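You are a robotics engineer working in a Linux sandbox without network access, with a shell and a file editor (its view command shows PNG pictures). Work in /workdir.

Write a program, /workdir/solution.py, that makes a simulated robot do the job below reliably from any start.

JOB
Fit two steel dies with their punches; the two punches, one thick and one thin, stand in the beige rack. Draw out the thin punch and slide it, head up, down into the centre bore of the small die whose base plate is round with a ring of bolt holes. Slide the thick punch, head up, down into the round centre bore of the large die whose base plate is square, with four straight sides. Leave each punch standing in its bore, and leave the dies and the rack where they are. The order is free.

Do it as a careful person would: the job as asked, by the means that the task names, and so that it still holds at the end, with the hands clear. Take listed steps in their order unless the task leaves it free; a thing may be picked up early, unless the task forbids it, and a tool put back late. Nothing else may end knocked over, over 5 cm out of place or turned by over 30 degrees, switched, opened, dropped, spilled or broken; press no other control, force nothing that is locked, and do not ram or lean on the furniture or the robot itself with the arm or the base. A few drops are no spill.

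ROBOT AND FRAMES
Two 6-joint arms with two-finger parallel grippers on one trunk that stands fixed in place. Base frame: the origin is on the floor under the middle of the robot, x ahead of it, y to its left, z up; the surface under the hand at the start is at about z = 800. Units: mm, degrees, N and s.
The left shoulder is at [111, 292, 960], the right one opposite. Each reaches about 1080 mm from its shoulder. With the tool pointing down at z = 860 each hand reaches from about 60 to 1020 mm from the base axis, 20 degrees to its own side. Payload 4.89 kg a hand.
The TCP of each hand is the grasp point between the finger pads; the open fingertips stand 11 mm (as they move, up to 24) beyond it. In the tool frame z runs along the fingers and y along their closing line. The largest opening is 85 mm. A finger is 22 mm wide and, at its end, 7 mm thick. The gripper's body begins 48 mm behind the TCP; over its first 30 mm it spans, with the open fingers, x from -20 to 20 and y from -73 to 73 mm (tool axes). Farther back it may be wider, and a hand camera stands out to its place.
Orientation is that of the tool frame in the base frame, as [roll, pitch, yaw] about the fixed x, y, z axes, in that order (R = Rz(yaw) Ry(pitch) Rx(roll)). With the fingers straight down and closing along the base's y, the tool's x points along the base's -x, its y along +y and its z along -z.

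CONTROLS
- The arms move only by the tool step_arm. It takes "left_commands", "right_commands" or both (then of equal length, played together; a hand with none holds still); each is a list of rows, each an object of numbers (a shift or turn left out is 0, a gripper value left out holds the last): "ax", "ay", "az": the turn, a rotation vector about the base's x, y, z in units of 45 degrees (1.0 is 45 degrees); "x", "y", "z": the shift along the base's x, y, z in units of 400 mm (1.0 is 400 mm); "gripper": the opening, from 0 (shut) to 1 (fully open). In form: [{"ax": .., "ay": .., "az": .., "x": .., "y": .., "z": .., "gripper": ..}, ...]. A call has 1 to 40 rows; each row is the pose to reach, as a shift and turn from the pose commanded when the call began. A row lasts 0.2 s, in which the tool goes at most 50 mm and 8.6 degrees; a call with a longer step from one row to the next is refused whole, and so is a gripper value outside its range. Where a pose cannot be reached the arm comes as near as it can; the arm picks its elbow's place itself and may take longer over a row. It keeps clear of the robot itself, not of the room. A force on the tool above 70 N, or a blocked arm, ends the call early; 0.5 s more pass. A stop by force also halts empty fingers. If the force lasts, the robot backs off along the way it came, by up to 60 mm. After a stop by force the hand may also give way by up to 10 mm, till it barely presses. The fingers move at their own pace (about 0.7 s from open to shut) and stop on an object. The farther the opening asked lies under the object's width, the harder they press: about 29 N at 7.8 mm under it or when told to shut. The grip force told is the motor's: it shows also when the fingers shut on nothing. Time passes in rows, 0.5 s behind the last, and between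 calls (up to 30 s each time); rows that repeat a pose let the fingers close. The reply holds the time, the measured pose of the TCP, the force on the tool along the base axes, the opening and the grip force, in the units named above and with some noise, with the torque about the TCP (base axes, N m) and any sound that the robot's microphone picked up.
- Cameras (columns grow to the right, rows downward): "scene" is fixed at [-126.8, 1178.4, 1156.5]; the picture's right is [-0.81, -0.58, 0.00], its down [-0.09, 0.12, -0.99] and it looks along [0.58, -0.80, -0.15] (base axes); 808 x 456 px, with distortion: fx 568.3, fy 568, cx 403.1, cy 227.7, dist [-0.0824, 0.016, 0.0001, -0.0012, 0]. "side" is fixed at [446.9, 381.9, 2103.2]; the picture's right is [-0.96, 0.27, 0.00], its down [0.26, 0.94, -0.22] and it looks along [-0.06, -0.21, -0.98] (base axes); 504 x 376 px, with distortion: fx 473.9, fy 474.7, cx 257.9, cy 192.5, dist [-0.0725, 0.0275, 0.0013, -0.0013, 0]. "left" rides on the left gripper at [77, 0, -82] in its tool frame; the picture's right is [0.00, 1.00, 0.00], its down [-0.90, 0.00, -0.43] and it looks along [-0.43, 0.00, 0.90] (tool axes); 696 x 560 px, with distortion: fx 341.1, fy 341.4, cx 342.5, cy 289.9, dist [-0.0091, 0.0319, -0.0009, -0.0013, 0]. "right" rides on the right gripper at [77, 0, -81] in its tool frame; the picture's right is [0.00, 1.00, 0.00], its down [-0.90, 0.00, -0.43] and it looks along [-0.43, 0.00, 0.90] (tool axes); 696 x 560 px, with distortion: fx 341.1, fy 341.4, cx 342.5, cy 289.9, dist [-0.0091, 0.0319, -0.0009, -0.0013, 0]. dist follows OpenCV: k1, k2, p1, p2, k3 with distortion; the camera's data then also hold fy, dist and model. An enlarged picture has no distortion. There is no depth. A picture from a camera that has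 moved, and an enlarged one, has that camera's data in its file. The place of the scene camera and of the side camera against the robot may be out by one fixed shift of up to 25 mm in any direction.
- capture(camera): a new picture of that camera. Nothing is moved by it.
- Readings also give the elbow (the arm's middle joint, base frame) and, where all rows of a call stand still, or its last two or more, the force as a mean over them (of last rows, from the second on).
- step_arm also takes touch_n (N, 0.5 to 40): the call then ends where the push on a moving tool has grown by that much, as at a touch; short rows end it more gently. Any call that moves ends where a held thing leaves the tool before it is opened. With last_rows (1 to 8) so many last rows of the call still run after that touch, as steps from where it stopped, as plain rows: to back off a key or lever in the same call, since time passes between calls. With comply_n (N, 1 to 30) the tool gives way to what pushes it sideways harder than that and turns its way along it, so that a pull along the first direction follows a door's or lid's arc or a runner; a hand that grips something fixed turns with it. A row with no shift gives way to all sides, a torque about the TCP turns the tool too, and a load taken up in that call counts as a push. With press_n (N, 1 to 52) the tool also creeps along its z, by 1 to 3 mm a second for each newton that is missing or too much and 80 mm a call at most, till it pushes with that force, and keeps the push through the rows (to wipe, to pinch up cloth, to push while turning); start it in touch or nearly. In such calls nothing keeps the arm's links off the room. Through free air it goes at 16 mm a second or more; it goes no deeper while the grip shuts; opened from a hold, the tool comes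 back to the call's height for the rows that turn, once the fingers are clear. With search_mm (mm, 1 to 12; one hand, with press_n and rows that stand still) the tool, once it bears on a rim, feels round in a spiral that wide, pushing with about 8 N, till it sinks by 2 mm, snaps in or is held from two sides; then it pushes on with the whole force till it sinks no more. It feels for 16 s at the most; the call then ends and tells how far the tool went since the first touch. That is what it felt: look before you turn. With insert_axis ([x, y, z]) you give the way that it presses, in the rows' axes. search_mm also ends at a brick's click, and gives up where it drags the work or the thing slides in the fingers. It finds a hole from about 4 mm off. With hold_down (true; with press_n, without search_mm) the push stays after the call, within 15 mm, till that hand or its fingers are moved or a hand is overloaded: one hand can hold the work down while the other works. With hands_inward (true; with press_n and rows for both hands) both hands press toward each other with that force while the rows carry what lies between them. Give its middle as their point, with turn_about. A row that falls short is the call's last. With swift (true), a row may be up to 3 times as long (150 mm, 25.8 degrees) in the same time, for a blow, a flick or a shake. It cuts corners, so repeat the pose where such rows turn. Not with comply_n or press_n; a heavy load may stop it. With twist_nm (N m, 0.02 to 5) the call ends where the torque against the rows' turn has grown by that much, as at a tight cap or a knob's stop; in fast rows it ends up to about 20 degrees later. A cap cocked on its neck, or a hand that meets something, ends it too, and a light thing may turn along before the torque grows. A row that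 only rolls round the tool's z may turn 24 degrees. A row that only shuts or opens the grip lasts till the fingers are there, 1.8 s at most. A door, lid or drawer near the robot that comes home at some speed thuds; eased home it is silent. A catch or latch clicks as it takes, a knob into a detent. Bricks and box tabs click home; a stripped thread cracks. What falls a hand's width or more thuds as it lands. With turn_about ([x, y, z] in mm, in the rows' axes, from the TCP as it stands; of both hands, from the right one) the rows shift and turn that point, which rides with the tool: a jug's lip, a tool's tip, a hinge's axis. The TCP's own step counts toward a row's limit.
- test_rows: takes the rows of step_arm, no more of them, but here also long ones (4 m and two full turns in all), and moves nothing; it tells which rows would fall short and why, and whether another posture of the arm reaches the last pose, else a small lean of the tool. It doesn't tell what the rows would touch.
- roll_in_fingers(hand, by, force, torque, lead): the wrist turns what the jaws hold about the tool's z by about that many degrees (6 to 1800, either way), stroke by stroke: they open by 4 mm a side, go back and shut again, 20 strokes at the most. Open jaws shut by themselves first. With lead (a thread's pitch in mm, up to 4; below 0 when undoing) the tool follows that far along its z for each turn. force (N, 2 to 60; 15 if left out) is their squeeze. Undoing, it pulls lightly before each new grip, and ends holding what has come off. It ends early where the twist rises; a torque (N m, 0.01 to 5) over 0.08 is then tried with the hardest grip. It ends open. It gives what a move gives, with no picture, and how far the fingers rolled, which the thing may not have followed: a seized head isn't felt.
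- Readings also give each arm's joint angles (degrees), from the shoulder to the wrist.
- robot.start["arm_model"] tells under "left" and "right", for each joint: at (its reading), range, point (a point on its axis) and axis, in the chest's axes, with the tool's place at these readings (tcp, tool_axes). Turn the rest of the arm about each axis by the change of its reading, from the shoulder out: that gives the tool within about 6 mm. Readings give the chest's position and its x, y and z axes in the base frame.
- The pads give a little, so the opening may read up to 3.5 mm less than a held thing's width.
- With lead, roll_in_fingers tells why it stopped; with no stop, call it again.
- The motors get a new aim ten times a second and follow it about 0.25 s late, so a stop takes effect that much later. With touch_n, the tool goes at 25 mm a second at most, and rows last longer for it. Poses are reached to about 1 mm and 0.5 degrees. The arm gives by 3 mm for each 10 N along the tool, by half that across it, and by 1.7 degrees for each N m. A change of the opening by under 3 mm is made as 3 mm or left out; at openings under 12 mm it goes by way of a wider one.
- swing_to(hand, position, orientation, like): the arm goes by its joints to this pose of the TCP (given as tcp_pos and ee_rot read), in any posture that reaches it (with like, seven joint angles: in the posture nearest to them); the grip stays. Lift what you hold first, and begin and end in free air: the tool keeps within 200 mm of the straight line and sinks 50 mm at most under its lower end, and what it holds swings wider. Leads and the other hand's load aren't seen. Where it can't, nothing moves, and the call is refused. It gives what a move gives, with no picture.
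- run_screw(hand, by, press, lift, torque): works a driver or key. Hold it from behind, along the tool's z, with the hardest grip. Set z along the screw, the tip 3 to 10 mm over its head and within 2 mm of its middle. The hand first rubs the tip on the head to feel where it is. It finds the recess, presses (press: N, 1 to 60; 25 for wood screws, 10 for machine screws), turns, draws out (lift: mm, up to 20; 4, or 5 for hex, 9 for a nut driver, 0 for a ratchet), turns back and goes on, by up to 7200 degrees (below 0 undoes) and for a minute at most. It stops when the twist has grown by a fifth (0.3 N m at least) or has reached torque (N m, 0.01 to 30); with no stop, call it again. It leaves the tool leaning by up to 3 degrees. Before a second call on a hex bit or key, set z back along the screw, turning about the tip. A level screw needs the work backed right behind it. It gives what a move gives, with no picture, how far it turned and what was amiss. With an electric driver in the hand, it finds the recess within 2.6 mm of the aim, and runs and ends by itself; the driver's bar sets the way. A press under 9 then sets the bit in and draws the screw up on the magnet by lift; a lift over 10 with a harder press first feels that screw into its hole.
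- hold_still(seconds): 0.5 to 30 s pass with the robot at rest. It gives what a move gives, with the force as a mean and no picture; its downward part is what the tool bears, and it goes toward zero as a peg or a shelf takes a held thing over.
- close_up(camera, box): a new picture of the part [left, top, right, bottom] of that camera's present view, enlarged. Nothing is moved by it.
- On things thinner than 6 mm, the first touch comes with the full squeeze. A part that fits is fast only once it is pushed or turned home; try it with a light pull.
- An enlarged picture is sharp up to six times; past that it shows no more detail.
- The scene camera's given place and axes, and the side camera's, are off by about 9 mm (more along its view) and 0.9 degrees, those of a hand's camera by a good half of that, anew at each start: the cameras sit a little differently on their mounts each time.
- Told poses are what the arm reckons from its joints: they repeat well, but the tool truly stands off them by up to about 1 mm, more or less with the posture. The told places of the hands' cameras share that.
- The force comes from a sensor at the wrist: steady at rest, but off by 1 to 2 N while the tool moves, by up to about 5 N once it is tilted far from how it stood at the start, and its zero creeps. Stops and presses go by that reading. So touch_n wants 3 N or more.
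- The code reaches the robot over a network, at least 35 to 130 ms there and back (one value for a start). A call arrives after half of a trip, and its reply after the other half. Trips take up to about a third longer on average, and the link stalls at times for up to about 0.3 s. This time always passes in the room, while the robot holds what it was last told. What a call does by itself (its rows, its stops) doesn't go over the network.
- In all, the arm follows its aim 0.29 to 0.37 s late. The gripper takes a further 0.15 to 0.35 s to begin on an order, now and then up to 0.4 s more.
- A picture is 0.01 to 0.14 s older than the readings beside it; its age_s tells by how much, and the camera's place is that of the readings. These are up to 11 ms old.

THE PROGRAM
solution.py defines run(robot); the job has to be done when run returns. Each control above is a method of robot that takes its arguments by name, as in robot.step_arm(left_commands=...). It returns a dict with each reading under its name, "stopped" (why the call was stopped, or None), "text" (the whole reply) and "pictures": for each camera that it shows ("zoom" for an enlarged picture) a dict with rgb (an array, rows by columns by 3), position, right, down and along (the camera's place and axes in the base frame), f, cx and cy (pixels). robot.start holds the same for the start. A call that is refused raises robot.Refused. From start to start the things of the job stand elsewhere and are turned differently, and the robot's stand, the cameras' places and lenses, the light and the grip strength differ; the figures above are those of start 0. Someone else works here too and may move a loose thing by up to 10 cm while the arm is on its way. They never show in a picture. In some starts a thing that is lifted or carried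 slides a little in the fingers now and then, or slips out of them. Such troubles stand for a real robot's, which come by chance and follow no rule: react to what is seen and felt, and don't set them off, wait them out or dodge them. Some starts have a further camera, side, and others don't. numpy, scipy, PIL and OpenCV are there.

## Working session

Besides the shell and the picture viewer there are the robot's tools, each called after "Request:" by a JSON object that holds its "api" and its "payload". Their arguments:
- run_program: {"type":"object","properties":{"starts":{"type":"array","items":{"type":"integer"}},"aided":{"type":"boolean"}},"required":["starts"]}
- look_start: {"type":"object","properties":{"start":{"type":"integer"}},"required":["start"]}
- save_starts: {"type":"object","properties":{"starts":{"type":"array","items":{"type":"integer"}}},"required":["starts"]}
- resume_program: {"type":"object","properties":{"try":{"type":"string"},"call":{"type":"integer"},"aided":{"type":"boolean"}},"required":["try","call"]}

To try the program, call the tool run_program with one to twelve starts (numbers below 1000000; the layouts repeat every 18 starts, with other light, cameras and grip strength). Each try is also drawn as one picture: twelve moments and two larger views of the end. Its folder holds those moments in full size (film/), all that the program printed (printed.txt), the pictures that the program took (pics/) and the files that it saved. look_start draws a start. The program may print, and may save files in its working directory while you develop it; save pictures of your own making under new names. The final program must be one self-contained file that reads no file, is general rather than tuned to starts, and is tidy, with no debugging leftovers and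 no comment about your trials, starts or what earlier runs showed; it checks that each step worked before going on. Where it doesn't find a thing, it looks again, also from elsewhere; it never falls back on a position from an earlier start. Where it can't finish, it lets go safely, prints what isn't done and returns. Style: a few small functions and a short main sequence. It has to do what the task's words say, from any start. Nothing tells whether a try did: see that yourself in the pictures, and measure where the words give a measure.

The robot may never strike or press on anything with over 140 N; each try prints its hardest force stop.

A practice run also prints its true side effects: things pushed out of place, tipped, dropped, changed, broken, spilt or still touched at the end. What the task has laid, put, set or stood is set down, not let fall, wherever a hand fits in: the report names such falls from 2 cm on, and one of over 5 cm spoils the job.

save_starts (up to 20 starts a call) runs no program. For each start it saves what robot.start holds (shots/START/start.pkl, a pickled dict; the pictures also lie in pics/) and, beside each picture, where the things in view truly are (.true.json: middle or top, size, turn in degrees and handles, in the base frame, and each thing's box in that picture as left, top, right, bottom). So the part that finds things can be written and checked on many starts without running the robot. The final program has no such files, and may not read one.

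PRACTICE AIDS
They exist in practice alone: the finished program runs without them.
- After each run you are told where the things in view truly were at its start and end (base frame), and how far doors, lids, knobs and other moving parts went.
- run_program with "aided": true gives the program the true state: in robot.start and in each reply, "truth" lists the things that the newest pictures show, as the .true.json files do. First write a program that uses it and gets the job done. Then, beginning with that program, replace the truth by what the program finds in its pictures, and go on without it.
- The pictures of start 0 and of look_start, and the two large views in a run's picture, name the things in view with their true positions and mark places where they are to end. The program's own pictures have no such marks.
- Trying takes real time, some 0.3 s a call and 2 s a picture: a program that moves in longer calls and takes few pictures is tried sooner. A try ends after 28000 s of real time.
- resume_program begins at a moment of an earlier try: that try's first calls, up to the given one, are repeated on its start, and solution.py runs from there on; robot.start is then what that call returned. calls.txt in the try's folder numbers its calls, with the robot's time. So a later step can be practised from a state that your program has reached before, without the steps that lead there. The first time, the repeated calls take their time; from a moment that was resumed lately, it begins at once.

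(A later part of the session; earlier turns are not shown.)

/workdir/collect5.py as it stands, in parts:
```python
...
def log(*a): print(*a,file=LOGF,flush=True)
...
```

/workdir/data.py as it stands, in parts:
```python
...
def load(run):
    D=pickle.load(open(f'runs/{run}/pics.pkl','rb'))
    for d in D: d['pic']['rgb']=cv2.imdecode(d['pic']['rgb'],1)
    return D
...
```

```bash
cd /workdir; cat > clean.py <<'E'
"""Moves the thin and the thick punch from the beige rack into the bores of their dies.

The left arm does the work and its hand camera the looking. Lengths are in mm.
"""
from collections import namedtuple
from functools import partial

import cv2
import numpy as np
from scipy.optimize import least_squares
from scipy.spatial.transform import Rotation

# A die: height of its top and of its base plate, radius of its boss and of its bore's mouth,
# and its bolt holes around the bore. A punch: diameter of its head and of its shank.
Die = namedtuple("Die", "name height plate boss bore holes")
Punch = namedtuple("Punch", "name head shank")
# A thing found: the middle of its top, its holes, its turn in degrees, how well it matched.
Site = namedtuple("Site", "centre holes yaw score")

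ROUND_DIE = Die("round die", 44, 24, 27.8, 5.25,
                [-35.6 - 16.3j, -32.2 + 21.1j, -11.1 + 37.8j, 18.1 + 34.8j, 35.5 + 14.4j, 32 - 22.8j])
SQUARE_DIE = Die("square die", 56, 32, 37.8, 6.87,
                 [-40.9 + 44.8j, -40.7 + 22j, -39.7 - 28.9j, -20 + 44j, 0.3 + 58.9j,
                  37.9 - 29.9j, 39.9 + 43.1j])
JOBS = [(Punch("thin punch", 12, 9), ROUND_DIE), (Punch("thick punch", 15, 12), SQUARE_DIE)]
RACK_SIZE = (80, 116, 36)
RACK_HOLES = [x + 1j * y for x in (-18, 18) for y in (-36, 36)]
RACK_FLOOR = 6
PUNCH_LENGTH = 95
CHAMFER = 0.75

GRIP_DEPTH = 26     # TCP below the punch's top: the pads take the shank just under the head
TIP = PUNCH_LENGTH - GRIP_DEPTH + 1.5   # held punch's tip below the TCP
FINGERTIPS = 24     # shut fingertips below the TCP
OPENING = 40
TRAVEL = 230        # TCP above the table on the way: a held punch clears a standing one
PARKED = (380, -460, 1170)
VIEWPOINTS = [(400, 120, 1170), (400, 330, 1170), (400, -120, 1170),
              (560, 250, 1130), (560, -50, 1130), (400, 560, 1170)]
# Yaw, pitch and roll of the tool, and where the bore then lies in the tool frame.
CALIBRATION = [(0, 0, 0, (0, 0, 200)), (0, 0, 0, (60, 0, 100)), (0, 0, 0, (0, 0, 100)),
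               (70, 0, 0, (0, 0, 100)), (0, 25, 0, (-20, 0, 110)), (-70, 0, 0, (0, 0, 100)),
               (0, 0, 25, (0, 0, 110)), (0, -25, 0, (0, 0, 110)), (0, 0, -25, (0, 0, 110)),
               (0, 0, 0, (0, -60, 120))]
UP = np.array([0.0, 0.0, 1.0])


class Failure(Exception):
    """A step did not work."""


# ---------------------------------------------------------------- geometry

def pointing_down(yaw=0, pitch=0, roll=0):
    return (Rotation.from_euler("xyz", [roll, pitch, yaw], degrees=True)
            * Rotation.from_euler("y", 180, degrees=True))


def flat(points, z=0.0):
    """Turns x + iy into [x, y, z]."""
    return np.stack([np.real(points), np.imag(points), np.full(np.shape(points), z)], -1)


def ring(count):
    return flat(np.exp(2j * np.pi * np.arange(count) / count))


def grid(centre, reach, step):
    ticks = np.arange(-reach, reach + step / 2, step)
    return centre + flat(ticks[None, :] + 1j * ticks[:, None])


class View:
    """A picture and its camera, corrected by the mount's error (shift, then turn in degrees)."""

    def __init__(self, picture, mount):
        axes = Rotation.from_matrix(np.transpose([picture[k] for k in ("right", "down", "along")]))
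        self.picture = picture
        self.position = picture["position"] + axes.apply(mount[:3])
        self.axes = (axes * Rotation.from_rotvec(mount[3:], degrees=True)).as_matrix()

    def project(self, points):
        seen = (points - self.position) @ self.axes
        x, y = (np.clip(seen[..., k] / np.maximum(seen[..., 2], 1), -2, 2) for k in (0, 1))
        k1, k2, p1, p2, k3 = self.picture.get("dist", np.zeros(5))
        r = x * x + y * y
        bend = 1 + r * (k1 + r * (k2 + r * k3))
        u = x * bend + 2 * p1 * x * y + p2 * (r + 2 * x * x)
        v = y * bend + p1 * (r + 2 * y * y) + 2 * p2 * x * y
        return np.stack([self.picture["cx"] + self.picture["f"] * u,
                         self.picture["cy"] + self.picture.get("fy", self.picture["f"]) * v], -1)

    def colour(self, points):
        """The picture's colour at points of the room; NaN outside the picture."""
        pixels = self.project(points).astype(np.float32).reshape(-1, points.shape[-2], 2)
        return cv2.remap(self.picture["rgb"].astype(np.float32), pixels, None, cv2.INTER_LINEAR,
                         borderValue=(np.nan,) * 3).reshape(points.shape)

    def grey(self, points):
        return self.colour(points).mean(-1)

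    def toward_camera(self, points, rise):
        """The points that cover these in the picture and lie higher by rise."""
        sight = self.position - points
        return points + sight * rise / sight[..., 2:]


# ---------------------------------------------------------------- finding things in a picture

def darkness(view, points, radius=10, share=0.5):
    """How much darker each point is than a ring around it, from 0 to 1."""
    inner = np.mean([view.grey(points + 2 * way) for way in ring(4)], 0)
    outer = np.quantile([view.grey(points + radius * way) for way in ring(12)], share, axis=0)
    return np.nan_to_num(1 - (inner + 5) / (outer + 5)).clip(0, 1)


def yellowness(view, points, white):
    colour = view.colour(points) / white + 5
    return np.nan_to_num(1 - colour[..., 2] / colour[..., :2].mean(-1))


def find_dies(die, arm, view, centre, reach):
    """Dark spots on a smooth boss, scored by how well the die's bolt holes fit around them."""
    points = grid(np.array([*centre[:2], arm.table + die.height]), reach, 1.0)
    dark = cv2.GaussianBlur(darkness(view, points, die.bore + 5, 0.25), (0, 0), 2)
    peaks = (dark == cv2.dilate(dark, np.ones((13, 13)))) & (dark > 0.3)
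    turns = np.outer([0.95, 1, 1.05], np.exp(1j * np.radians(np.arange(0, 360, 3)))).ravel()
    patterns = flat(np.outer(turns, die.holes), die.plate - die.height)
    face = np.multiply.outer([0.5, 0.65, 0.8], die.boss * ring(36))
    for bore, depth in zip(points[peaks], dark[peaks]):
        shade = np.log(view.grey(bore + face) + 5)
        if not np.abs(np.diff(shade)).mean() < 0.14:
            continue
        holes = bore + patterns
        past_boss = view.toward_camera(holes, die.height - die.plate) - bore
        shown = np.linalg.norm(past_boss, axis=-1) > die.boss + 2
        scores = ((darkness(view, holes) / 0.8).clip(0, 1) * shown).sum(1) / shown.sum(1).clip(4)
        best = scores.argmax()
        yield Site(bore, holes[best], np.angle(turns[best], deg=True), scores[best] * min(2 * depth, 1))


def find_racks(arm, view, centre, reach):
    """Beige patches, scored by how near they come to the rack's outline."""
    points = grid(np.array([*centre[:2], arm.table + RACK_SIZE[2]]), reach + 80, 1.0)
    yellow = cv2.GaussianBlur(yellowness(view, points, arm.white), (0, 0), 1)
    for least in (0.09, 0.13, 0.17):
        mask = ((yellow > least) & (yellow < 0.5)).astype(np.uint8)
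        mask = cv2.morphologyEx(mask, cv2.MORPH_OPEN, np.ones((7, 7)))
        for outline in cv2.findContours(mask, cv2.RETR_EXTERNAL, cv2.CHAIN_APPROX_NONE)[0]:
            (x, y), sides, angle = cv2.minAreaRect(outline)
            misfit = np.abs(np.sort(sides) - RACK_SIZE[:2]).sum() / 150
            filled = cv2.contourArea(outline) / max(np.prod(sides), 1)
            yaw = (angle + (90 if sides[0] < sides[1] else 0)) % 180 - 90
            middle = points[0, 0] + [x, y, 0]
            holes = middle + flat(np.multiply(RACK_HOLES, np.exp(1j * np.radians(yaw))))
            yield Site(middle, holes, yaw, min(filled + 0.1, 1) - misfit)


def find_head(punch, arm, view, centre, reach):
    """The middle of a steel disc as wide as the punch's head, seen against the beige rack."""
    for step in (0.4, 0.08):
        points = grid(centre, reach, step)
        yellow = yellowness(view, points, arm.white).astype(np.float32)
        offsets = grid(np.zeros(3), punch.head / 2 + 1.6, step)
        outside = np.linalg.norm(offsets, axis=-1) - punch.head / 2
        rim = (outside * np.exp(-(outside / 0.6) ** 2)).astype(np.float32)
        match = cv2.matchTemplate(yellow, rim, cv2.TM_CCOEFF_NORMED)
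        row, column = np.unravel_index(match.argmax(), match.shape)
        centre, reach = points[row, column] - offsets[0, 0], punch.head
    return centre, match.max()


def fit_bore(die, view, centre, reach):
    """The middle of the bore's mouth, from the two edges of its chamfer."""
    points = grid(centre, reach, 0.25)
    shade = cv2.blur(np.nan_to_num(view.grey(points), nan=255), (int(5 * die.bore) | 1,) * 2)
    centre = points[np.unravel_index(shade.argmin(), shade.shape)]
    radii = np.arange(0.3 * die.bore, die.bore + 2.5, 0.04)
    lean = view.toward_camera(centre, CHAMFER)[:2] - centre[:2]

    def misses(middle, edge):
        outer = np.linalg.norm(edge - middle, axis=1) - die.bore
        inner = np.linalg.norm(edge - middle - lean, axis=1) - die.bore + CHAMFER
        return np.where(np.abs(outer) < np.abs(inner), outer, inner)

    for _ in range(3):
        spokes = centre + ring(90)[:, None] * radii[:, None]
        shade = np.nan_to_num(view.grey(spokes))
        rise = cv2.GaussianBlur(np.gradient(shade, axis=1), (0, 0), 2.5, sigmaY=0.3)
        black, bright = np.median(shade[:, :5]), np.median(shade[:, -25:], axis=1, keepdims=True)
        rise[shade > 0.15 * black + 0.85 * bright] = 0
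        edge = spokes[np.arange(90), rise.argmax(1), :2]
        rough = least_squares(lambda q: np.linalg.norm(edge - q[:2], axis=1) - q[2],
                              [*centre[:2], die.bore], loss="cauchy").x[:2]
        fit = min((least_squares(misses, rough - k * lean, args=(edge,), loss="cauchy", f_scale=0.1)
                   for k in (0, 0.5, 1)), key=lambda result: result.cost)
        centre = np.array([*fit.x, centre[2]])
    return centre, np.mean(np.abs(fit.fun) < 0.3)
E
cat > t10.py <<'E'
from clean import *; from data import *; import types
np.set_printoptions(precision=2,suppress=True,linewidth=200)
M=pickle.load(open('M.pkl','rb'))
for run in ['005_start13','005_start16','005_start17','005_start24']:
    D=load(run); m=np.array(M[run] if run in M else M[int(run[9:])]); mount=m[3:]
    px=D[0]['pic']['rgb'].reshape(-1,3).astype(float); px=px[(px.max(1)<250)&(px.min(1)>50)]
    arm=types.SimpleNamespace(table=m[2]-44,white=np.median(px/px.mean(1,keepdims=True),0))
    T=D[0]['T'] if 'thin punch' in D[0]['T'] else D[3]['T']
    print(run,m,'bore err',m[:2]-T['19b-110 die bore']['top'][:2])
    k=0
    for d in D:
        v=View(d['pic'],mount)
        if d['tag'] in('survey','rack'):
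            o=sorted(find_racks(arm,v,np.array([480,d['tcp'][1]]),400 if d['tag']=='survey' else 60),key=lambda s:-s.score)
            C=np.array(T['punch rack']['centre'])
            print(' ',d['tag'],[(s.centre-C,round(s.yaw,1),round(s.score,2)) for s in o[:1]],[round(s.score,2) for s in o if np.linalg.norm(s.centre-C)>60][:1])
        if d['tag'] in('rack','head'):
            for p,_ in JOBS:
                P=np.array(T[p.name]['centre']);P[2]=arm.table+101
                c,s=find_head(p,arm,v,np.array([*T['punch rack']['centre'][:2],P[2]]),50)
                print('    ',d['tag'],p.name,c-P,round(s,2))
        if d['tag']=='hover':
            die=JOBS[k][1];B=np.array(d['T'][['19b-110 die bore','19b-410 die bore'][k]]['top']);B[2]=arm.table+die.height;k+=1
            c,q=fit_bore(die,v,B+[2,-2,0],10); print('  hover',c-B,q)
E
python t10.py
```

```text
005_start13 [529.39  92.5  843.36   1.76  -3.53   3.8   -0.37   0.35  -0.5 ] bore err [ 0.39 -0.5 ]
  survey [(array([-3.5 , 50.3 , 17.36]), 0.0, np.float64(0.8))] [np.float64(0.51)]
  survey [(array([-2.5 ,  0.9 , 17.36]), 0.0, np.float64(0.94))] [np.float64(0.5)]
  rack [(array([ 1.  , -0.4 , 17.36]), 0.0, np.float64(0.99))] [np.float64(0.02)]
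     rack thin punch [ 0.64 -0.24  0.  ] 0.49
     rack thick punch [ 0.48 -0.24  0.  ] 0.44
     head thin punch [ 0.4  -0.32  0.  ] 0.55
     head thick punch [-41.6  32.8   0. ] 0.0
  hover [ 0.35 -0.63  0.  ] 1.0
  rack [(array([ 1.  , -0.7 , 17.36]), 0.0, np.float64(0.99))] [np.float64(0.01)]
     rack thin punch [34.72 -0.16  0.  ] 0.21
     rack thick punch [ 0.48 -0.48  0.  ] 0.43
     head thin punch [37.92  0.4   0.  ] 0.25
     head thick punch [ 0.4  -0.24  0.  ] 0.51
  hover [ 0.58 -0.38  0.  ] 1.0
005_start16 [338.02 105.1  843.5   -1.2   -2.11   2.84   0.06  -0.15  -0.58] bore err [0.02 0.1 ]
  survey [(array([-1.5, 55. , 17.5]), 0.0, np.float64(0.73))] [np.float64(0.15)]
  survey [(array([-0.5,  0.6, 17.5]), 0.0, np.float64(0.99))] [np.float64(0.33)]
  rack [(array([ 0.5, -0.2, 17.5]), 0.0, np.float64(0.99))] [np.float64(0.19)]
     rack thin punch [ 0.4 -0.   0. ] 0.49
     rack thick punch [ 0.32 -0.    0.  ] 0.42
     head thin punch [0.32 0.08 0.  ] 0.55
     head thick punch [-37.44   0.32   0.  ] 0.18
  hover [0.29 0.04 0.  ] 1.0
  rack [(array([ 0.5, -0.1, 17.5]), 0.0, np.float64(0.99))] [np.float64(0.2)]
     rack thin punch [34.56 -0.08  0.  ] 0.2
     rack thick punch [ 0.24 -0.08  0.  ] 0.42
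     head thin punch [37.6   0.64  0.  ] 0.24
     head thick punch [ 0.08 -0.    0.  ] 0.51
  hover [ 0.15 -0.01  0.  ] 1.0
005_start17 [607.07 -48.68 842.9    3.41   3.52   1.33   0.03   0.39  -0.34] bore err [ 0.07 -0.68]
  survey [(array([ 3.17, 70.42, 16.9 ]), 66.7, np.float64(0.68))] [np.float64(0.68)]
  survey [(array([-2. ,  3. , 16.9]), 0.0, np.float64(0.89))] [np.float64(0.41)]
  rack [(array([ 0. , -0.8, 16.9]), 0.0, np.float64(1.0))] [np.float64(-0.1)]
     rack thin punch [-0.32 -0.64  0.  ] 0.46
     rack thick punch [-0.4  -0.64  0.  ] 0.42
     head thin punch [-0.48 -0.48  0.  ] 0.56
     head thick punch [-42.   34.4   0. ] 0.0
  hover [ 0.21 -0.71  0.  ] 1.0
  rack [(array([ 0. , -0.8, 16.9]), 0.0, np.float64(1.0))] [np.float64(-0.1)]
     rack thin punch [34.24 -0.16  0.  ] 0.21
     rack thick punch [-0.24 -0.72  0.  ] 0.42
     head thin punch [37.12 -0.16  0.  ] 0.24
     head thick punch [-0.4 -0.8  0. ] 0.52
  hover [ 0.68 -0.58  0.  ] 1.0
005_start24 [369.32  15.72 843.8    1.47  -4.42 -14.42  -0.27   0.25   0.22] bore err [ 0.32 -0.28]
  survey [(array([ 7.38, 84.08, 17.8 ]), 65.2, np.float64(0.37))] [np.float64(0.37)]
  survey [(array([-1. ,  1.9, 17.8]), 0.0, np.float64(0.96))] [np.float64(0.35)]
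  rack [(array([ 0.5, -0.6, 17.8]), 0.0, np.float64(0.99))] [np.float64(0.13)]
     rack thin punch [-0.   -0.16  0.  ] 0.5
     rack thick punch [-0.   -0.16  0.  ] 0.41
     head thin punch [-0.08 -0.24  0.  ] 0.56
     head thick punch [-37.84  -0.16   0.  ] 0.17
  hover [ 0.5  -0.08  0.  ] 1.0
  rack [(array([ 0. , -0.6, 17.8]), 0.0, np.float64(0.99))] [np.float64(0.14)]
     rack thin punch [34.16 -0.48  0.  ] 0.21
     rack thick punch [-0.08 -0.32  0.  ] 0.41
     head thin punch [36.96  0.96  0.  ] 0.22
     head thick punch [-0.16 -0.24  0.  ] 0.47
  hover [ 0.23 -0.11  0.  ] 1.0
```

```bash
cd /workdir; python - <<'E'
s=open('clean.py').read()
s=s.replace('''        centre, reach = points[row, column] - offsets[0, 0], punch.head
    return centre, match.max()
''','''        centre, reach = points[row, column] - offsets[0, 0], punch.head
    inner, outer = (yellowness(view, centre + ring(36) * (punch.head / 2 + gap), arm.white)
                    for gap in (-0.8, 0.8))
    return centre, np.mean(outer - inner > max(0.35 * np.median(outer), 0.03))
''')
s=s.replace('''def yellowness(''','''def bore_likeness(die, view, points, step):
    return cv2.GaussianBlur(darkness(view, points, die.bore + 5, 0.25), (0, 0), 2 / step)


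def in_place(view, site):
    """Tells whether the holes on the camera's side of a thing are still where they were."""
    nearest = np.argsort(np.linalg.norm(site.holes - view.position, axis=1))[:2]
    return darkness(view, site.holes[nearest]).mean() > 0.3


def yellowness(''')
s=s.replace("dark = cv2.GaussianBlur(darkness(view, points, die.bore + 5, 0.25), (0, 0), 2)","dark = bore_likeness(die, view, points, 1.0)")
s=s.replace('''    points = grid(centre, reach, 0.25)
    shade = cv2.blur(np.nan_to_num(view.grey(points), nan=255), (int(5 * die.bore) | 1,) * 2)
    centre = points[np.unravel_index(shade.argmin(), shade.shape)]
''','''    points = grid(centre, reach, 0.5)
    centre = points.reshape(-1, 3)[bore_likeness(die, view, points, 0.5).argmax()]
''')
s+='''

def fit_mount(die, pictures, bore, mount):
    """The bore's place and the camera's mount error that best explain pictures from all sides."""
    sightings = []
    for picture in pictures:
        view = View(picture, mount)
        centre, quality = fit_bore(die, view, bore, 16)
        if quality > 0.5:
            sightings.append((picture, view.project(centre)))

    def misses(unknown):
        across = [(View(picture, unknown[3:]).project(unknown[:3]) - pixel) * 200 / picture["f"]
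                  for picture, pixel in sightings]
        expected = (unknown[2:] - [TABLE + die.height, 0, 0, 0, 0, 0, 0]) / [3, 5, 5, 9, 0.5, 0.5, 0.5]
        return np.concatenate(across + [0.2 * expected])

    fit = least_squares(misses, np.r_[bore, mount], x_scale=[1] * 6 + [0.2] * 3)
    agreeing = np.sum(np.linalg.norm(fit.fun[:-7].reshape(-1, 2), axis=1) < 1)
    return fit.x[:3], fit.x[3:], agreeing


# ---------------------------------------------------------------- the arm

class Arm:
    """An arm with its hand camera, and what is known of that camera and of the table."""

    def __init__(self, robot, side):
        self.robot, self.side, self.reading = robot, side, robot.start
        self.aim = self.pose()
        self.mount, self.white, self.table = np.zeros(6), None, TABLE
        self.calibrated = False

    def pose(self, reading=None):
        reading = reading or self.reading
        return (np.array(reading[f"{self.side}_tcp_pos"], float),
                Rotation.from_euler("xyz", reading[f"{self.side}_ee_rot"], degrees=True))

    def height(self):
        return self.pose()[0][2]

    def holds(self, punch):
        return abs(self.reading[f"{self.side}_width"] - punch.shank) < 1.5

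    def step(self, rows, **options):
        self.reading = self.robot.step_arm(**{f"{self.side}_commands": rows}, **options)

    def grip(self, opening):
        self.step([{"gripper": opening / 85}] * 4)

    def move(self, place, turn=pointing_down(), pace=45, **options):
        """Goes straight to a pose, at most pace mm a row; tells whether it got there."""
        shift = place - self.aim[0]
        spin = (turn * self.aim[1].inv()).as_rotvec(degrees=True)
        count = int(max(np.linalg.norm(shift) / pace, np.linalg.norm(spin) / 8)) + 1
        self.step([dict(zip(("x", "y", "z", "ax", "ay", "az"),
                            (np.r_[shift / 400, spin / 45] * min(k / count, 1)).tolist()))
                   for k in range(1, count + 2)], **options)
        reached, turned = self.pose()
        arrived = not self.reading["stopped"] and np.linalg.norm(reached - place) < 3
        # Rows count from the commanded pose: keep track of it, drawn toward the readings.
        pull = 0.3 if arrived else 1.0
        self.aim = (place + pull * (reached - place),
                    Rotation.from_rotvec(pull * (turned * turn.inv()).as_rotvec()) * turn)
        return arrived

    def move_to_height(self, z, **options):
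        return self.move(np.array([*self.aim[0][:2], z]), self.aim[1], **options)

    def rise(self):
        self.move_to_height(max(self.height(), self.table + TRAVEL), pace=25)

    def press(self, force, **options):
        self.step([{}] * 3, press_n=force, **options)
        self.aim = self.pose()

    def look(self, point=None, radius=None):
        """Takes a picture: the whole view, or enlarged around a point."""
        if point is None:
            return View(self.robot.capture(camera=self.side)["pictures"][self.side], self.mount)
        first = self.robot.start["pictures"][self.side]
        (place, turn), (first_place, first_turn) = self.pose(), self.pose(self.robot.start)
        outline = first_place + (first_turn * turn.inv()).apply(point + radius * ring(16) - place)
        pixels, size = View(first, self.mount).project(outline), np.array(first["rgb"].shape[1::-1])
        box = np.r_[pixels.min(0).clip(0, size - 60), pixels.max(0).clip(60, size)].astype(int)
        reply = self.robot.close_up(camera=self.side, box=box.tolist())
        return View(reply["pictures"]["zoom"], self.mount)


# ---------------------------------------------------------------- the steps

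def likely_places(arm, finder, last_seen):
    """Where a thing was last seen, then the best matches from one viewpoint after another."""
    if last_seen:
        yield last_seen.centre
    for place in np.array(VIEWPOINTS, float):
        arm.move(place)
        view = arm.look()
        if arm.white is None:
            pixels = view.picture["rgb"].reshape(-1, 3).astype(float)
            pixels = pixels[(pixels.min(1) > 30) & (pixels.max(1) < 250)]
            arm.white = np.median(pixels / pixels.mean(1, keepdims=True), 0)
        sites = sorted(finder(arm, view, place + [80, 0, 0], 320), key=lambda site: -site.score)
        yield from [site.centre for site in sites[:2] if site.score > 0.7]


def locate(arm, name, finder, last_seen=None):
    """Finds a thing and confirms it from straight above; gives its site and that view."""
    for guess in likely_places(arm, finder, last_seen):
        for _ in range(3):
            arm.move(np.array([guess[0] + 70, guess[1], arm.table + TRAVEL]))
            view = arm.look(guess, 100)
            site = max(finder(arm, view, guess, 70), key=lambda site: site.score, default=None)
            if site is None or site.score < 0.6:
                break
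            if np.linalg.norm(site.centre - guess) > 10:
                guess = site.centre
            elif site.score > 0.87:
                return site, view
            else:
                break
    raise Failure(f"the {name} was not found")


def calibrate(arm, die, bore):
    """Learns how the camera truly sits, and the table's height, from views of one bore."""
    pictures = []
    arm.mount = np.zeros(6)
    for *angles, in_tool in CALIBRATION:
        turn = pointing_down(*angles)
        arm.move(bore - turn.apply(in_tool), turn)
        pictures.append(arm.look(bore, 32).picture)
        bore, arm.mount, agreeing = fit_mount(die, pictures, bore, arm.mount)
    bore, arm.mount, agreeing = fit_mount(die, pictures, bore, arm.mount)
    if agreeing < len(pictures) - 2:
        arm.mount = np.zeros(6)
        raise Failure("the views of the bore do not agree")
    arm.table, arm.calibrated = bore[2] - die.height, True


def draw_out(arm, punch):
    """Takes the punch out of the rack; gives the place of its hole in the rack's own frame."""
    rack, view = locate(arm, "rack", find_racks)
    top = rack.centre + UP * (RACK_FLOOR + PUNCH_LENGTH - RACK_SIZE[2])
    top, match = find_head(punch, arm, view, top, 55)
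    if match < 0.75:
        raise Failure("its head was not found in the rack")
    turn = pointing_down(rack.yaw)
    if not arm.move(top + 40 * UP, turn) or not in_place(arm.look(), rack):
        raise Failure("the hand did not come over it")
    if not arm.move(top - GRIP_DEPTH * UP, turn, pace=10, touch_n=8):
        raise Failure("the fingers met something on the way down")
    arm.grip(0)
    if not arm.holds(punch):
        raise Failure("the fingers did not close on its shank")
    if not arm.move_to_height(top[2] + 15, pace=5, touch_n=15):
        arm.move_to_height(top[2] - GRIP_DEPTH, pace=5, touch_n=8)
        arm.grip(OPENING)
        raise Failure("it sticks in the rack")
    arm.rise()
    return Rotation.from_euler("z", -rack.yaw, degrees=True).apply((top - rack.centre) * [1, 1, 0])


def slide_in(arm, site, mouth, floor):
    """Lowers the held punch into a hole as far as the fingers can follow it, and lets go."""
    lowest = max(mouth[2] + FINGERTIPS + 1.5, floor + TIP - 2)
    if not arm.move(mouth + (TIP + 5) * UP):
        raise Failure("the hand did not come over the hole")
    if not (arm.move(mouth + (TIP - 10) * UP, pace=2, touch_n=5) and in_place(arm.look(), site)):
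        if not arm.reading["stopped"]:
            raise Failure("the hole is no longer there")
    else:
        arm.move_to_height(lowest, pace=4, touch_n=6)
    if arm.height() > lowest + 6:
        arm.press(10, search_mm=5)
    if arm.height() > lowest + 8:
        raise Failure("it does not go in")
    arm.grip(OPENING)


def put_back(arm, slot):
    arm.rise()
    rack, _ = locate(arm, "rack", find_racks)
    mouth = rack.centre + Rotation.from_euler("z", rack.yaw, degrees=True).apply(slot)
    slide_in(arm, rack, mouth, arm.table + RACK_FLOOR)


def insert(arm, punch, die, site):
    """Carries the held punch to the die and slides it in; gives the die's site."""
    site, _ = locate(arm, die.name, partial(find_dies, die), site)
    arm.move(site.centre + (TIP + 32) * UP)
    bore, quality = fit_bore(die, arm.look(site.centre, 25), site.centre, 6)
    if not arm.holds(punch):
        raise Failure("it slipped out of the fingers")
    if quality < 0.5:
        raise Failure("the bore is not clear to see")
    slide_in(arm, site, bore, arm.table)
    return site._replace(centre=bore)


def check_seated(arm, site):
    """Feels for the head over the bore with shut fingers, and pushes it home if it stands high."""
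    seated = arm.table + PUNCH_LENGTH + FINGERTIPS
    arm.move(np.array([*site.centre[:2], seated + 25]), pace=20)
    if not in_place(arm.look(), site):
        raise Failure("the die has moved")
    arm.grip(0)
    touched = not arm.move_to_height(seated - 5, pace=2, touch_n=4)
    if touched and arm.height() > seated + 3:
        arm.press(15)
    if not touched or arm.height() > seated + 3:
        raise Failure("its head is not at the height of a seated punch")


def fit_punch(arm, punch, die):
    arm.grip(OPENING)
    site, _ = locate(arm, die.name, partial(find_dies, die))
    if not arm.calibrated:
        calibrate(arm, die, site.centre)
        arm.rise()
    slot = draw_out(arm, punch)
    try:
        site = insert(arm, punch, die, site)
    except (Failure, arm.robot.Refused):
        if arm.holds(punch):
            put_back(arm, slot)
        raise
    check_seated(arm, site)


def run(robot):
    Arm(robot, "right").move(np.array(PARKED, float))
    arm = Arm(robot, "left")
    for punch, die in JOBS:
        for _ in range(3):
            try:
                fit_punch(arm, punch, die)
                print(f"The {punch.name} stands in the {die.name}.")
                break
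            except (Failure, robot.Refused) as trouble:
                print(f"Trouble with the {punch.name}: {trouble}.")
                arm.grip(OPENING)
            finally:
                arm.rise()
        else:
            print(f"Not done: the {punch.name} is not in the {die.name}.")
'''
s=s.replace("RACK_SIZE = (80","TABLE = 800.0        # first guess; calibrate() measures it\nRACK_SIZE = (80")
open('clean.py','w').write(s)
E
cat > wrap.py <<'E'


# ================= development logging =================
import pickle as _pk, time as _tm
_F = open('log.txt', 'w'); np.set_printoptions(precision=2, suppress=True, linewidth=250)
def _log(*a): print(*a, file=_F, flush=True)
class _Proxy:
    def __init__(s, r): s._r = r; s.start = r.start; s.Refused = r.Refused; s.n = 0
    def __getattr__(s, name):
        def call(**k):
            rep = getattr(s._r, name)(**k); s.n += 1
            if name == 'step_arm':
                h = 'left' if 'left_commands' in k else 'right'
                _log(s.n, 't', rep['time'], h[0], {a: b for a, b in k.items() if 'commands' not in a}, rep[h + '_tcp_pos'], rep[h + '_ee_rot'], 'F', rep[h + '_ft_force'], 'w', rep[h + '_width'], rep[h + '_grip_force'], ('STOP ' + rep['stopped'][:110]) if rep['stopped'] else '')
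            else:
                _log(s.n, name, k.get('box', ''), [(t['name'][:5], t.get('centre'), t.get('tilt')) for t in rep.get('truth', []) if t['name'] in ('thin punch', 'thick punch')])
            return rep
        return call
def _spy(name, show):
    f = globals()[name]
    def g(*a, **k):
        r = f(*a, **k)
        if hasattr(r, '__next__'): r = list(r)
        _log('   ', name, show(r, a)); return r
    globals()[name] = g
_sites = lambda r, a: [(s.centre[:2].round(1).tolist(), round(float(s.score), 2)) for s in sorted(r, key=lambda s: -s.score)[:3]]
_spy('find_dies', _sites); _spy('find_racks', _sites)
_spy('find_head', lambda r, a: r); _spy('fit_mount', lambda r, a: r)
_spy('in_place', lambda r, a: (r, darkness(a[0], a[1].holes[np.argsort(np.linalg.norm(a[1].holes - a[0].position, axis=1))])))
_fb = fit_bore
def fit_bore(die, view, c, reach):
    r = _fb(die, view, c, reach)
    if reach < 10: _log('    fit_bore', r)
    return r
_run = run
def run(robot): _run(_Proxy(robot))
E
cat clean.py wrap.py > solution.py; python -c "import clean"; python t10.py | grep -E "rack t|hover" | head -24
```

```text
     rack thin punch [ 0.64 -0.24  0.  ] 1.0
     rack thick punch [ 0.48 -0.24  0.  ] 1.0
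  hover [ 0.38 -0.64  0.  ] 1.0
     rack thin punch [34.72 -0.16  0.  ] 0.5
     rack thick punch [ 0.48 -0.48  0.  ] 1.0
  hover [ 0.58 -0.38  0.  ] 1.0
     rack thin punch [ 0.4 -0.   0. ] 1.0
     rack thick punch [ 0.32 -0.    0.  ] 1.0
  hover [0.29 0.04 0.  ] 1.0
     rack thin punch [34.56 -0.08  0.  ] 0.53
     rack thick punch [ 0.24 -0.08  0.  ] 1.0
  hover [ 0.15 -0.01  0.  ] 1.0
     rack thin punch [-0.32 -0.64  0.  ] 1.0
     rack thick punch [-0.4  -0.64  0.  ] 1.0
  hover [ 0.19 -0.7   0.  ] 1.0
     rack thin punch [34.24 -0.16  0.  ] 0.56
     rack thick punch [-0.24 -0.72  0.  ] 1.0
  hover [ 0.68 -0.58  0.  ] 1.0
     rack thin punch [-0.   -0.16  0.  ] 1.0
     rack thick punch [-0.   -0.16  0.  ] 1.0
  hover [ 0.5  -0.07  0.  ] 1.0
     rack thin punch [34.16 -0.48  0.  ] 0.61
     rack thick punch [-0.08 -0.32  0.  ] 1.0
  hover [ 0.23 -0.12  0.  ] 1.0
```

Request:
{"api": "run_program", "payload": {"starts": [100,101,102], "aided": true}}

```text
start 100: the program ran to its end; ended at 133 s after 83 calls; force stops 0; side effects: none; picture: runs/006_start100/film.png
truly, at the start (base frame, mm): thin punch middle [462.0, -180.0, 853.0], turned -90.0 degrees; 19b-110 die bore top [420.0, 115.0, 800.0], turned 20.0 degrees; thick punch middle [498.0, -180.0, 853.0], turned -90.0 degrees; field meter middle [492.0, -370.0, 816.0], turned -90.0 degrees; field meter's power key middle [430.0, -416.0, 832.0], slid to -0.0 (shut 0.0, open 2.0); punch rack middle [480.0, -180.0, 818.0], turned -90.0 degrees; small hex key middle [665.0, -375.0, 809.0], turned -90.0 degrees; small parts tray middle [585.0, -180.0, 810.0], turned -90.0 degrees; square-flanged die middle [596.0, 115.0, 828.0], turned 114.0 degrees; round-flanged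 die middle [417.0, 125.0, 822.0], turned 15.0 degrees; large hex key middle [778.0, -455.0, 812.0], turned -90.0 degrees; hex die insert middle [762.0, 235.0, 806.0], turned -90.0 degrees; large hex-bored die middle [782.0, 86.0, 828.0], turned -92.0 degrees; large hex die lock screw middle [827.0, 218.0, 844.0], turned to 0.0 degrees (shut 0.0, open 360.0); stub punch bag middle [724.0, 10.0, 837.0], turned -90.0 degrees; large hex die middle [827.0, 218.0, 831.0], turned -93.0 degrees
truly, at the end (base frame, mm): thin punch middle [420.0, 115.0, 847.0], turned -91.0 degrees; 19b-110 die bore top [420.0, 115.0, 800.0], turned 20.0 degrees; thick punch middle [608.0, 122.0, 847.0], turned -86.0 degrees; square-flanged die middle [596.0, 115.0, 828.0], turned 114.0 degrees; large hex-bored die middle [782.0, 86.0, 828.0], turned -92.0 degrees; stub punch bag middle [724.0, 10.0, 837.0], turned -90.0 degrees; round-flanged die middle [417.0, 125.0, 822.0], turned 15.0 degrees; hex die insert middle [762.0, 235.0, 806.0], turned -90.0 degrees; large hex die lock screw middle [827.0, 218.0, 844.0], turned to 0.0 degrees (shut 0.0, open 360.0); large hex die middle [827.0, 218.0, 831.0], turned -93.0 degrees; labelled insert pack middle [808.0, 9.0, 824.0], turned -90.0 degrees; large hex-bored die middle [862.0, 90.0, 828.0], turned -92.0 degrees; punch blank bag middle [839.0, -57.0, 840.0], turned -90.0 degrees; field meter's power key middle [430.0, -416.0, 832.0], slid to -0.0 (shut 0.0, open 2.0); stepped die bag middle [887.0, -53.0, 855.0], turned -90.0 degrees; small parts tray middle [585.0, -180.0, 810.0], turned -90.0 degrees
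truly, parts that move: field meter's power key slides from 0 (shut) to 2 (open) mm: -0 at the start, -0 to -0 on the way, -0 at the end; large hex die lock screw turns from 0 (shut) to 360 (open) degrees: 0 at the start, 0 to 0 on the way, 0 at the end
The thin punch stands in the round die.
The thick punch stands in the square die.

start 101: the program ran to its end; ended at 124 s after 79 calls; force stops 0; side effects: none; picture: runs/006_start101/film.png
truly, at the start (base frame, mm): thin punch middle [412.0, -80.0, 853.0], turned -90.0 degrees; 19b-110 die bore top [402.0, 284.0, 800.0], turned 25.0 degrees; thick punch middle [448.0, -80.0, 853.0], turned -90.0 degrees; 19b-410 die bore top [570.0, 360.0, 800.0], turned -68.0 degrees; square-flanged die middle [582.0, 366.0, 828.0], turned -69.0 degrees; punch rack middle [430.0, -80.0, 818.0], turned -90.0 degrees; round-flanged die middle [399.0, 294.0, 822.0], turned 20.0 degrees; small parts tray middle [535.0, -80.0, 810.0], turned -90.0 degrees; hex die insert middle [712.0, 335.0, 806.0], turned -90.0 degrees; field meter middle [442.0, -270.0, 816.0], turned -90.0 degrees; stub punch bag middle [674.0, 110.0, 837.0], turned -90.0 degrees; large hex die lock screw middle [777.0, 318.0, 844.0], turned to 0.0 degrees (shut 0.0, open 360.0); small hex key middle [615.0, -275.0, 809.0], turned -90.0 degrees; large hex die middle [777.0, 318.0, 831.0], turned -93.0 degrees; field meter's power key middle [380.0, -316.0, 832.0], slid to -0.0 (shut 0.0, open 2.0); punch blank bag middle [789.0, 43.0, 840.0], turned -90.0 degrees
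truly, at the end (base frame, mm): thin punch middle [402.0, 284.0, 847.0], turned -90.0 degrees; 19b-110 die bore top [402.0, 284.0, 800.0], turned 25.0 degrees; thick punch middle [570.0, 360.0, 847.0], turned -90.0 degrees; square-flanged die middle [582.0, 366.0, 828.0], turned -69.0 degrees; hex die insert middle [712.0, 335.0, 806.0], turned -90.0 degrees; round-flanged die middle [399.0, 294.0, 822.0], turned 20.0 degrees; large hex die lock screw middle [777.0, 318.0, 844.0], turned to 0.0 degrees (shut 0.0, open 360.0); large hex die middle [777.0, 318.0, 831.0], turned -93.0 degrees; large hex-bored die middle [732.0, 186.0, 828.0], turned -92.0 degrees; large hex-bored die middle [812.0, 190.0, 828.0], turned -92.0 degrees; small hex-bored die middle [844.0, 474.0, 822.0], turned -96.0 degrees; stub punch bag middle [674.0, 110.0, 837.0], turned -90.0 degrees; field meter's power key middle [380.0, -316.0, 832.0], slid to -0.0 (shut 0.0, open 2.0); marker pen middle [884.0, 321.0, 805.0], turned -48.0 degrees; labelled insert pack middle [758.0, 109.0, 824.0], turned -90.0 degrees; field meter middle [442.0, -270.0, 816.0], turned -90.0 degrees
truly, parts that move: large hex die lock screw turns from 0 (shut) to 360 (open) degrees: 0 at the start, 0 to 0 on the way, 0 at the end; field meter's power key slides from 0 (shut) to 2 (open) mm: -0 at the start, -0 to -0 on the way, -0 at the end; carbide insert slides from 0 (shut) to 10 (open) mm: 0 at the start, 0 to 0 on the way, 0 at the end; press ram slides from 0 (shut) to 40 (open) mm: 0 at the start, 0 to 0 on the way, 0 at the end
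The thin punch stands in the round die.
The thick punch stands in the square die.

start 102: the program ran to its end; ended at 121 s after 79 calls; force stops 0; side effects: none; picture: runs/006_start102/film.png
truly, at the start (base frame, mm): thin punch middle [462.0, -130.0, 853.0], turned -90.0 degrees; 19b-110 die bore top [546.0, 87.0, 800.0], turned -10.0 degrees; thick punch middle [498.0, -130.0, 853.0], turned -90.0 degrees; 19b-410 die bore top [619.0, 326.0, 800.0], turned 43.0 degrees; small hex key middle [664.0, -325.0, 809.0], turned -90.0 degrees; square-flanged die middle [609.0, 336.0, 828.0], turned 41.0 degrees; small parts tray middle [585.0, -130.0, 810.0], turned -90.0 degrees; field meter middle [492.0, -320.0, 816.0], turned -90.0 degrees; punch rack middle [480.0, -130.0, 818.0], turned -90.0 degrees; hex die insert middle [762.0, 285.0, 806.0], turned -90.0 degrees; large hex die lock screw middle [827.0, 268.0, 844.0], turned to 0.0 degrees (shut 0.0, open 360.0); large hex key middle [778.0, -405.0, 812.0], turned -90.0 degrees; field meter's power key middle [430.0, -366.0, 832.0], slid to -0.0 (shut 0.0, open 2.0); large hex die middle [827.0, 268.0, 831.0], turned -93.0 degrees; small hex-bored die middle [894.0, 424.0, 822.0], turned -96.0 degrees; punch blank bag middle [839.0, -7.0, 840.0], turned -90.0 degrees
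truly, at the end (base frame, mm): thin punch middle [546.0, 87.0, 847.0], turned -91.0 degrees; 19b-110 die bore top [546.0, 87.0, 800.0], turned -10.0 degrees; thick punch middle [619.0, 326.0, 847.0], turned -90.0 degrees; 19b-410 die bore top [619.0, 326.0, 800.0], turned 43.0 degrees; square-flanged die middle [609.0, 336.0, 828.0], turned 41.0 degrees; hex die insert middle [762.0, 285.0, 806.0], turned -90.0 degrees; large hex die lock screw middle [827.0, 268.0, 844.0], turned to 0.0 degrees (shut 0.0, open 360.0); large hex die middle [827.0, 268.0, 831.0], turned -93.0 degrees; large hex-bored die middle [782.0, 136.0, 828.0], turned -92.0 degrees; round-flanged die middle [549.0, 97.0, 822.0], turned -16.0 degrees; field meter's power key middle [430.0, -366.0, 832.0], slid to -0.0 (shut 0.0, open 2.0); small hex-bored die middle [894.0, 424.0, 822.0], turned -96.0 degrees; large hex-bored die middle [862.0, 140.0, 828.0], turned -92.0 degrees; stub punch bag middle [724.0, 60.0, 837.0], turned -90.0 degrees; marker pen middle [934.0, 271.0, 805.0], turned -48.0 degrees; field meter middle [492.0, -320.0, 816.0], turned -90.0 degrees
truly, parts that move: large hex die lock screw turns from 0 (shut) to 360 (open) degrees: 0 at the start, 0 to 0 on the way, 0 at the end; field meter's power key slides from 0 (shut) to 2 (open) mm: -0 at the start, -0 to -0 on the way, -0 at the end
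The thin punch stands in the round die.
The thick punch stands in the square die.
```

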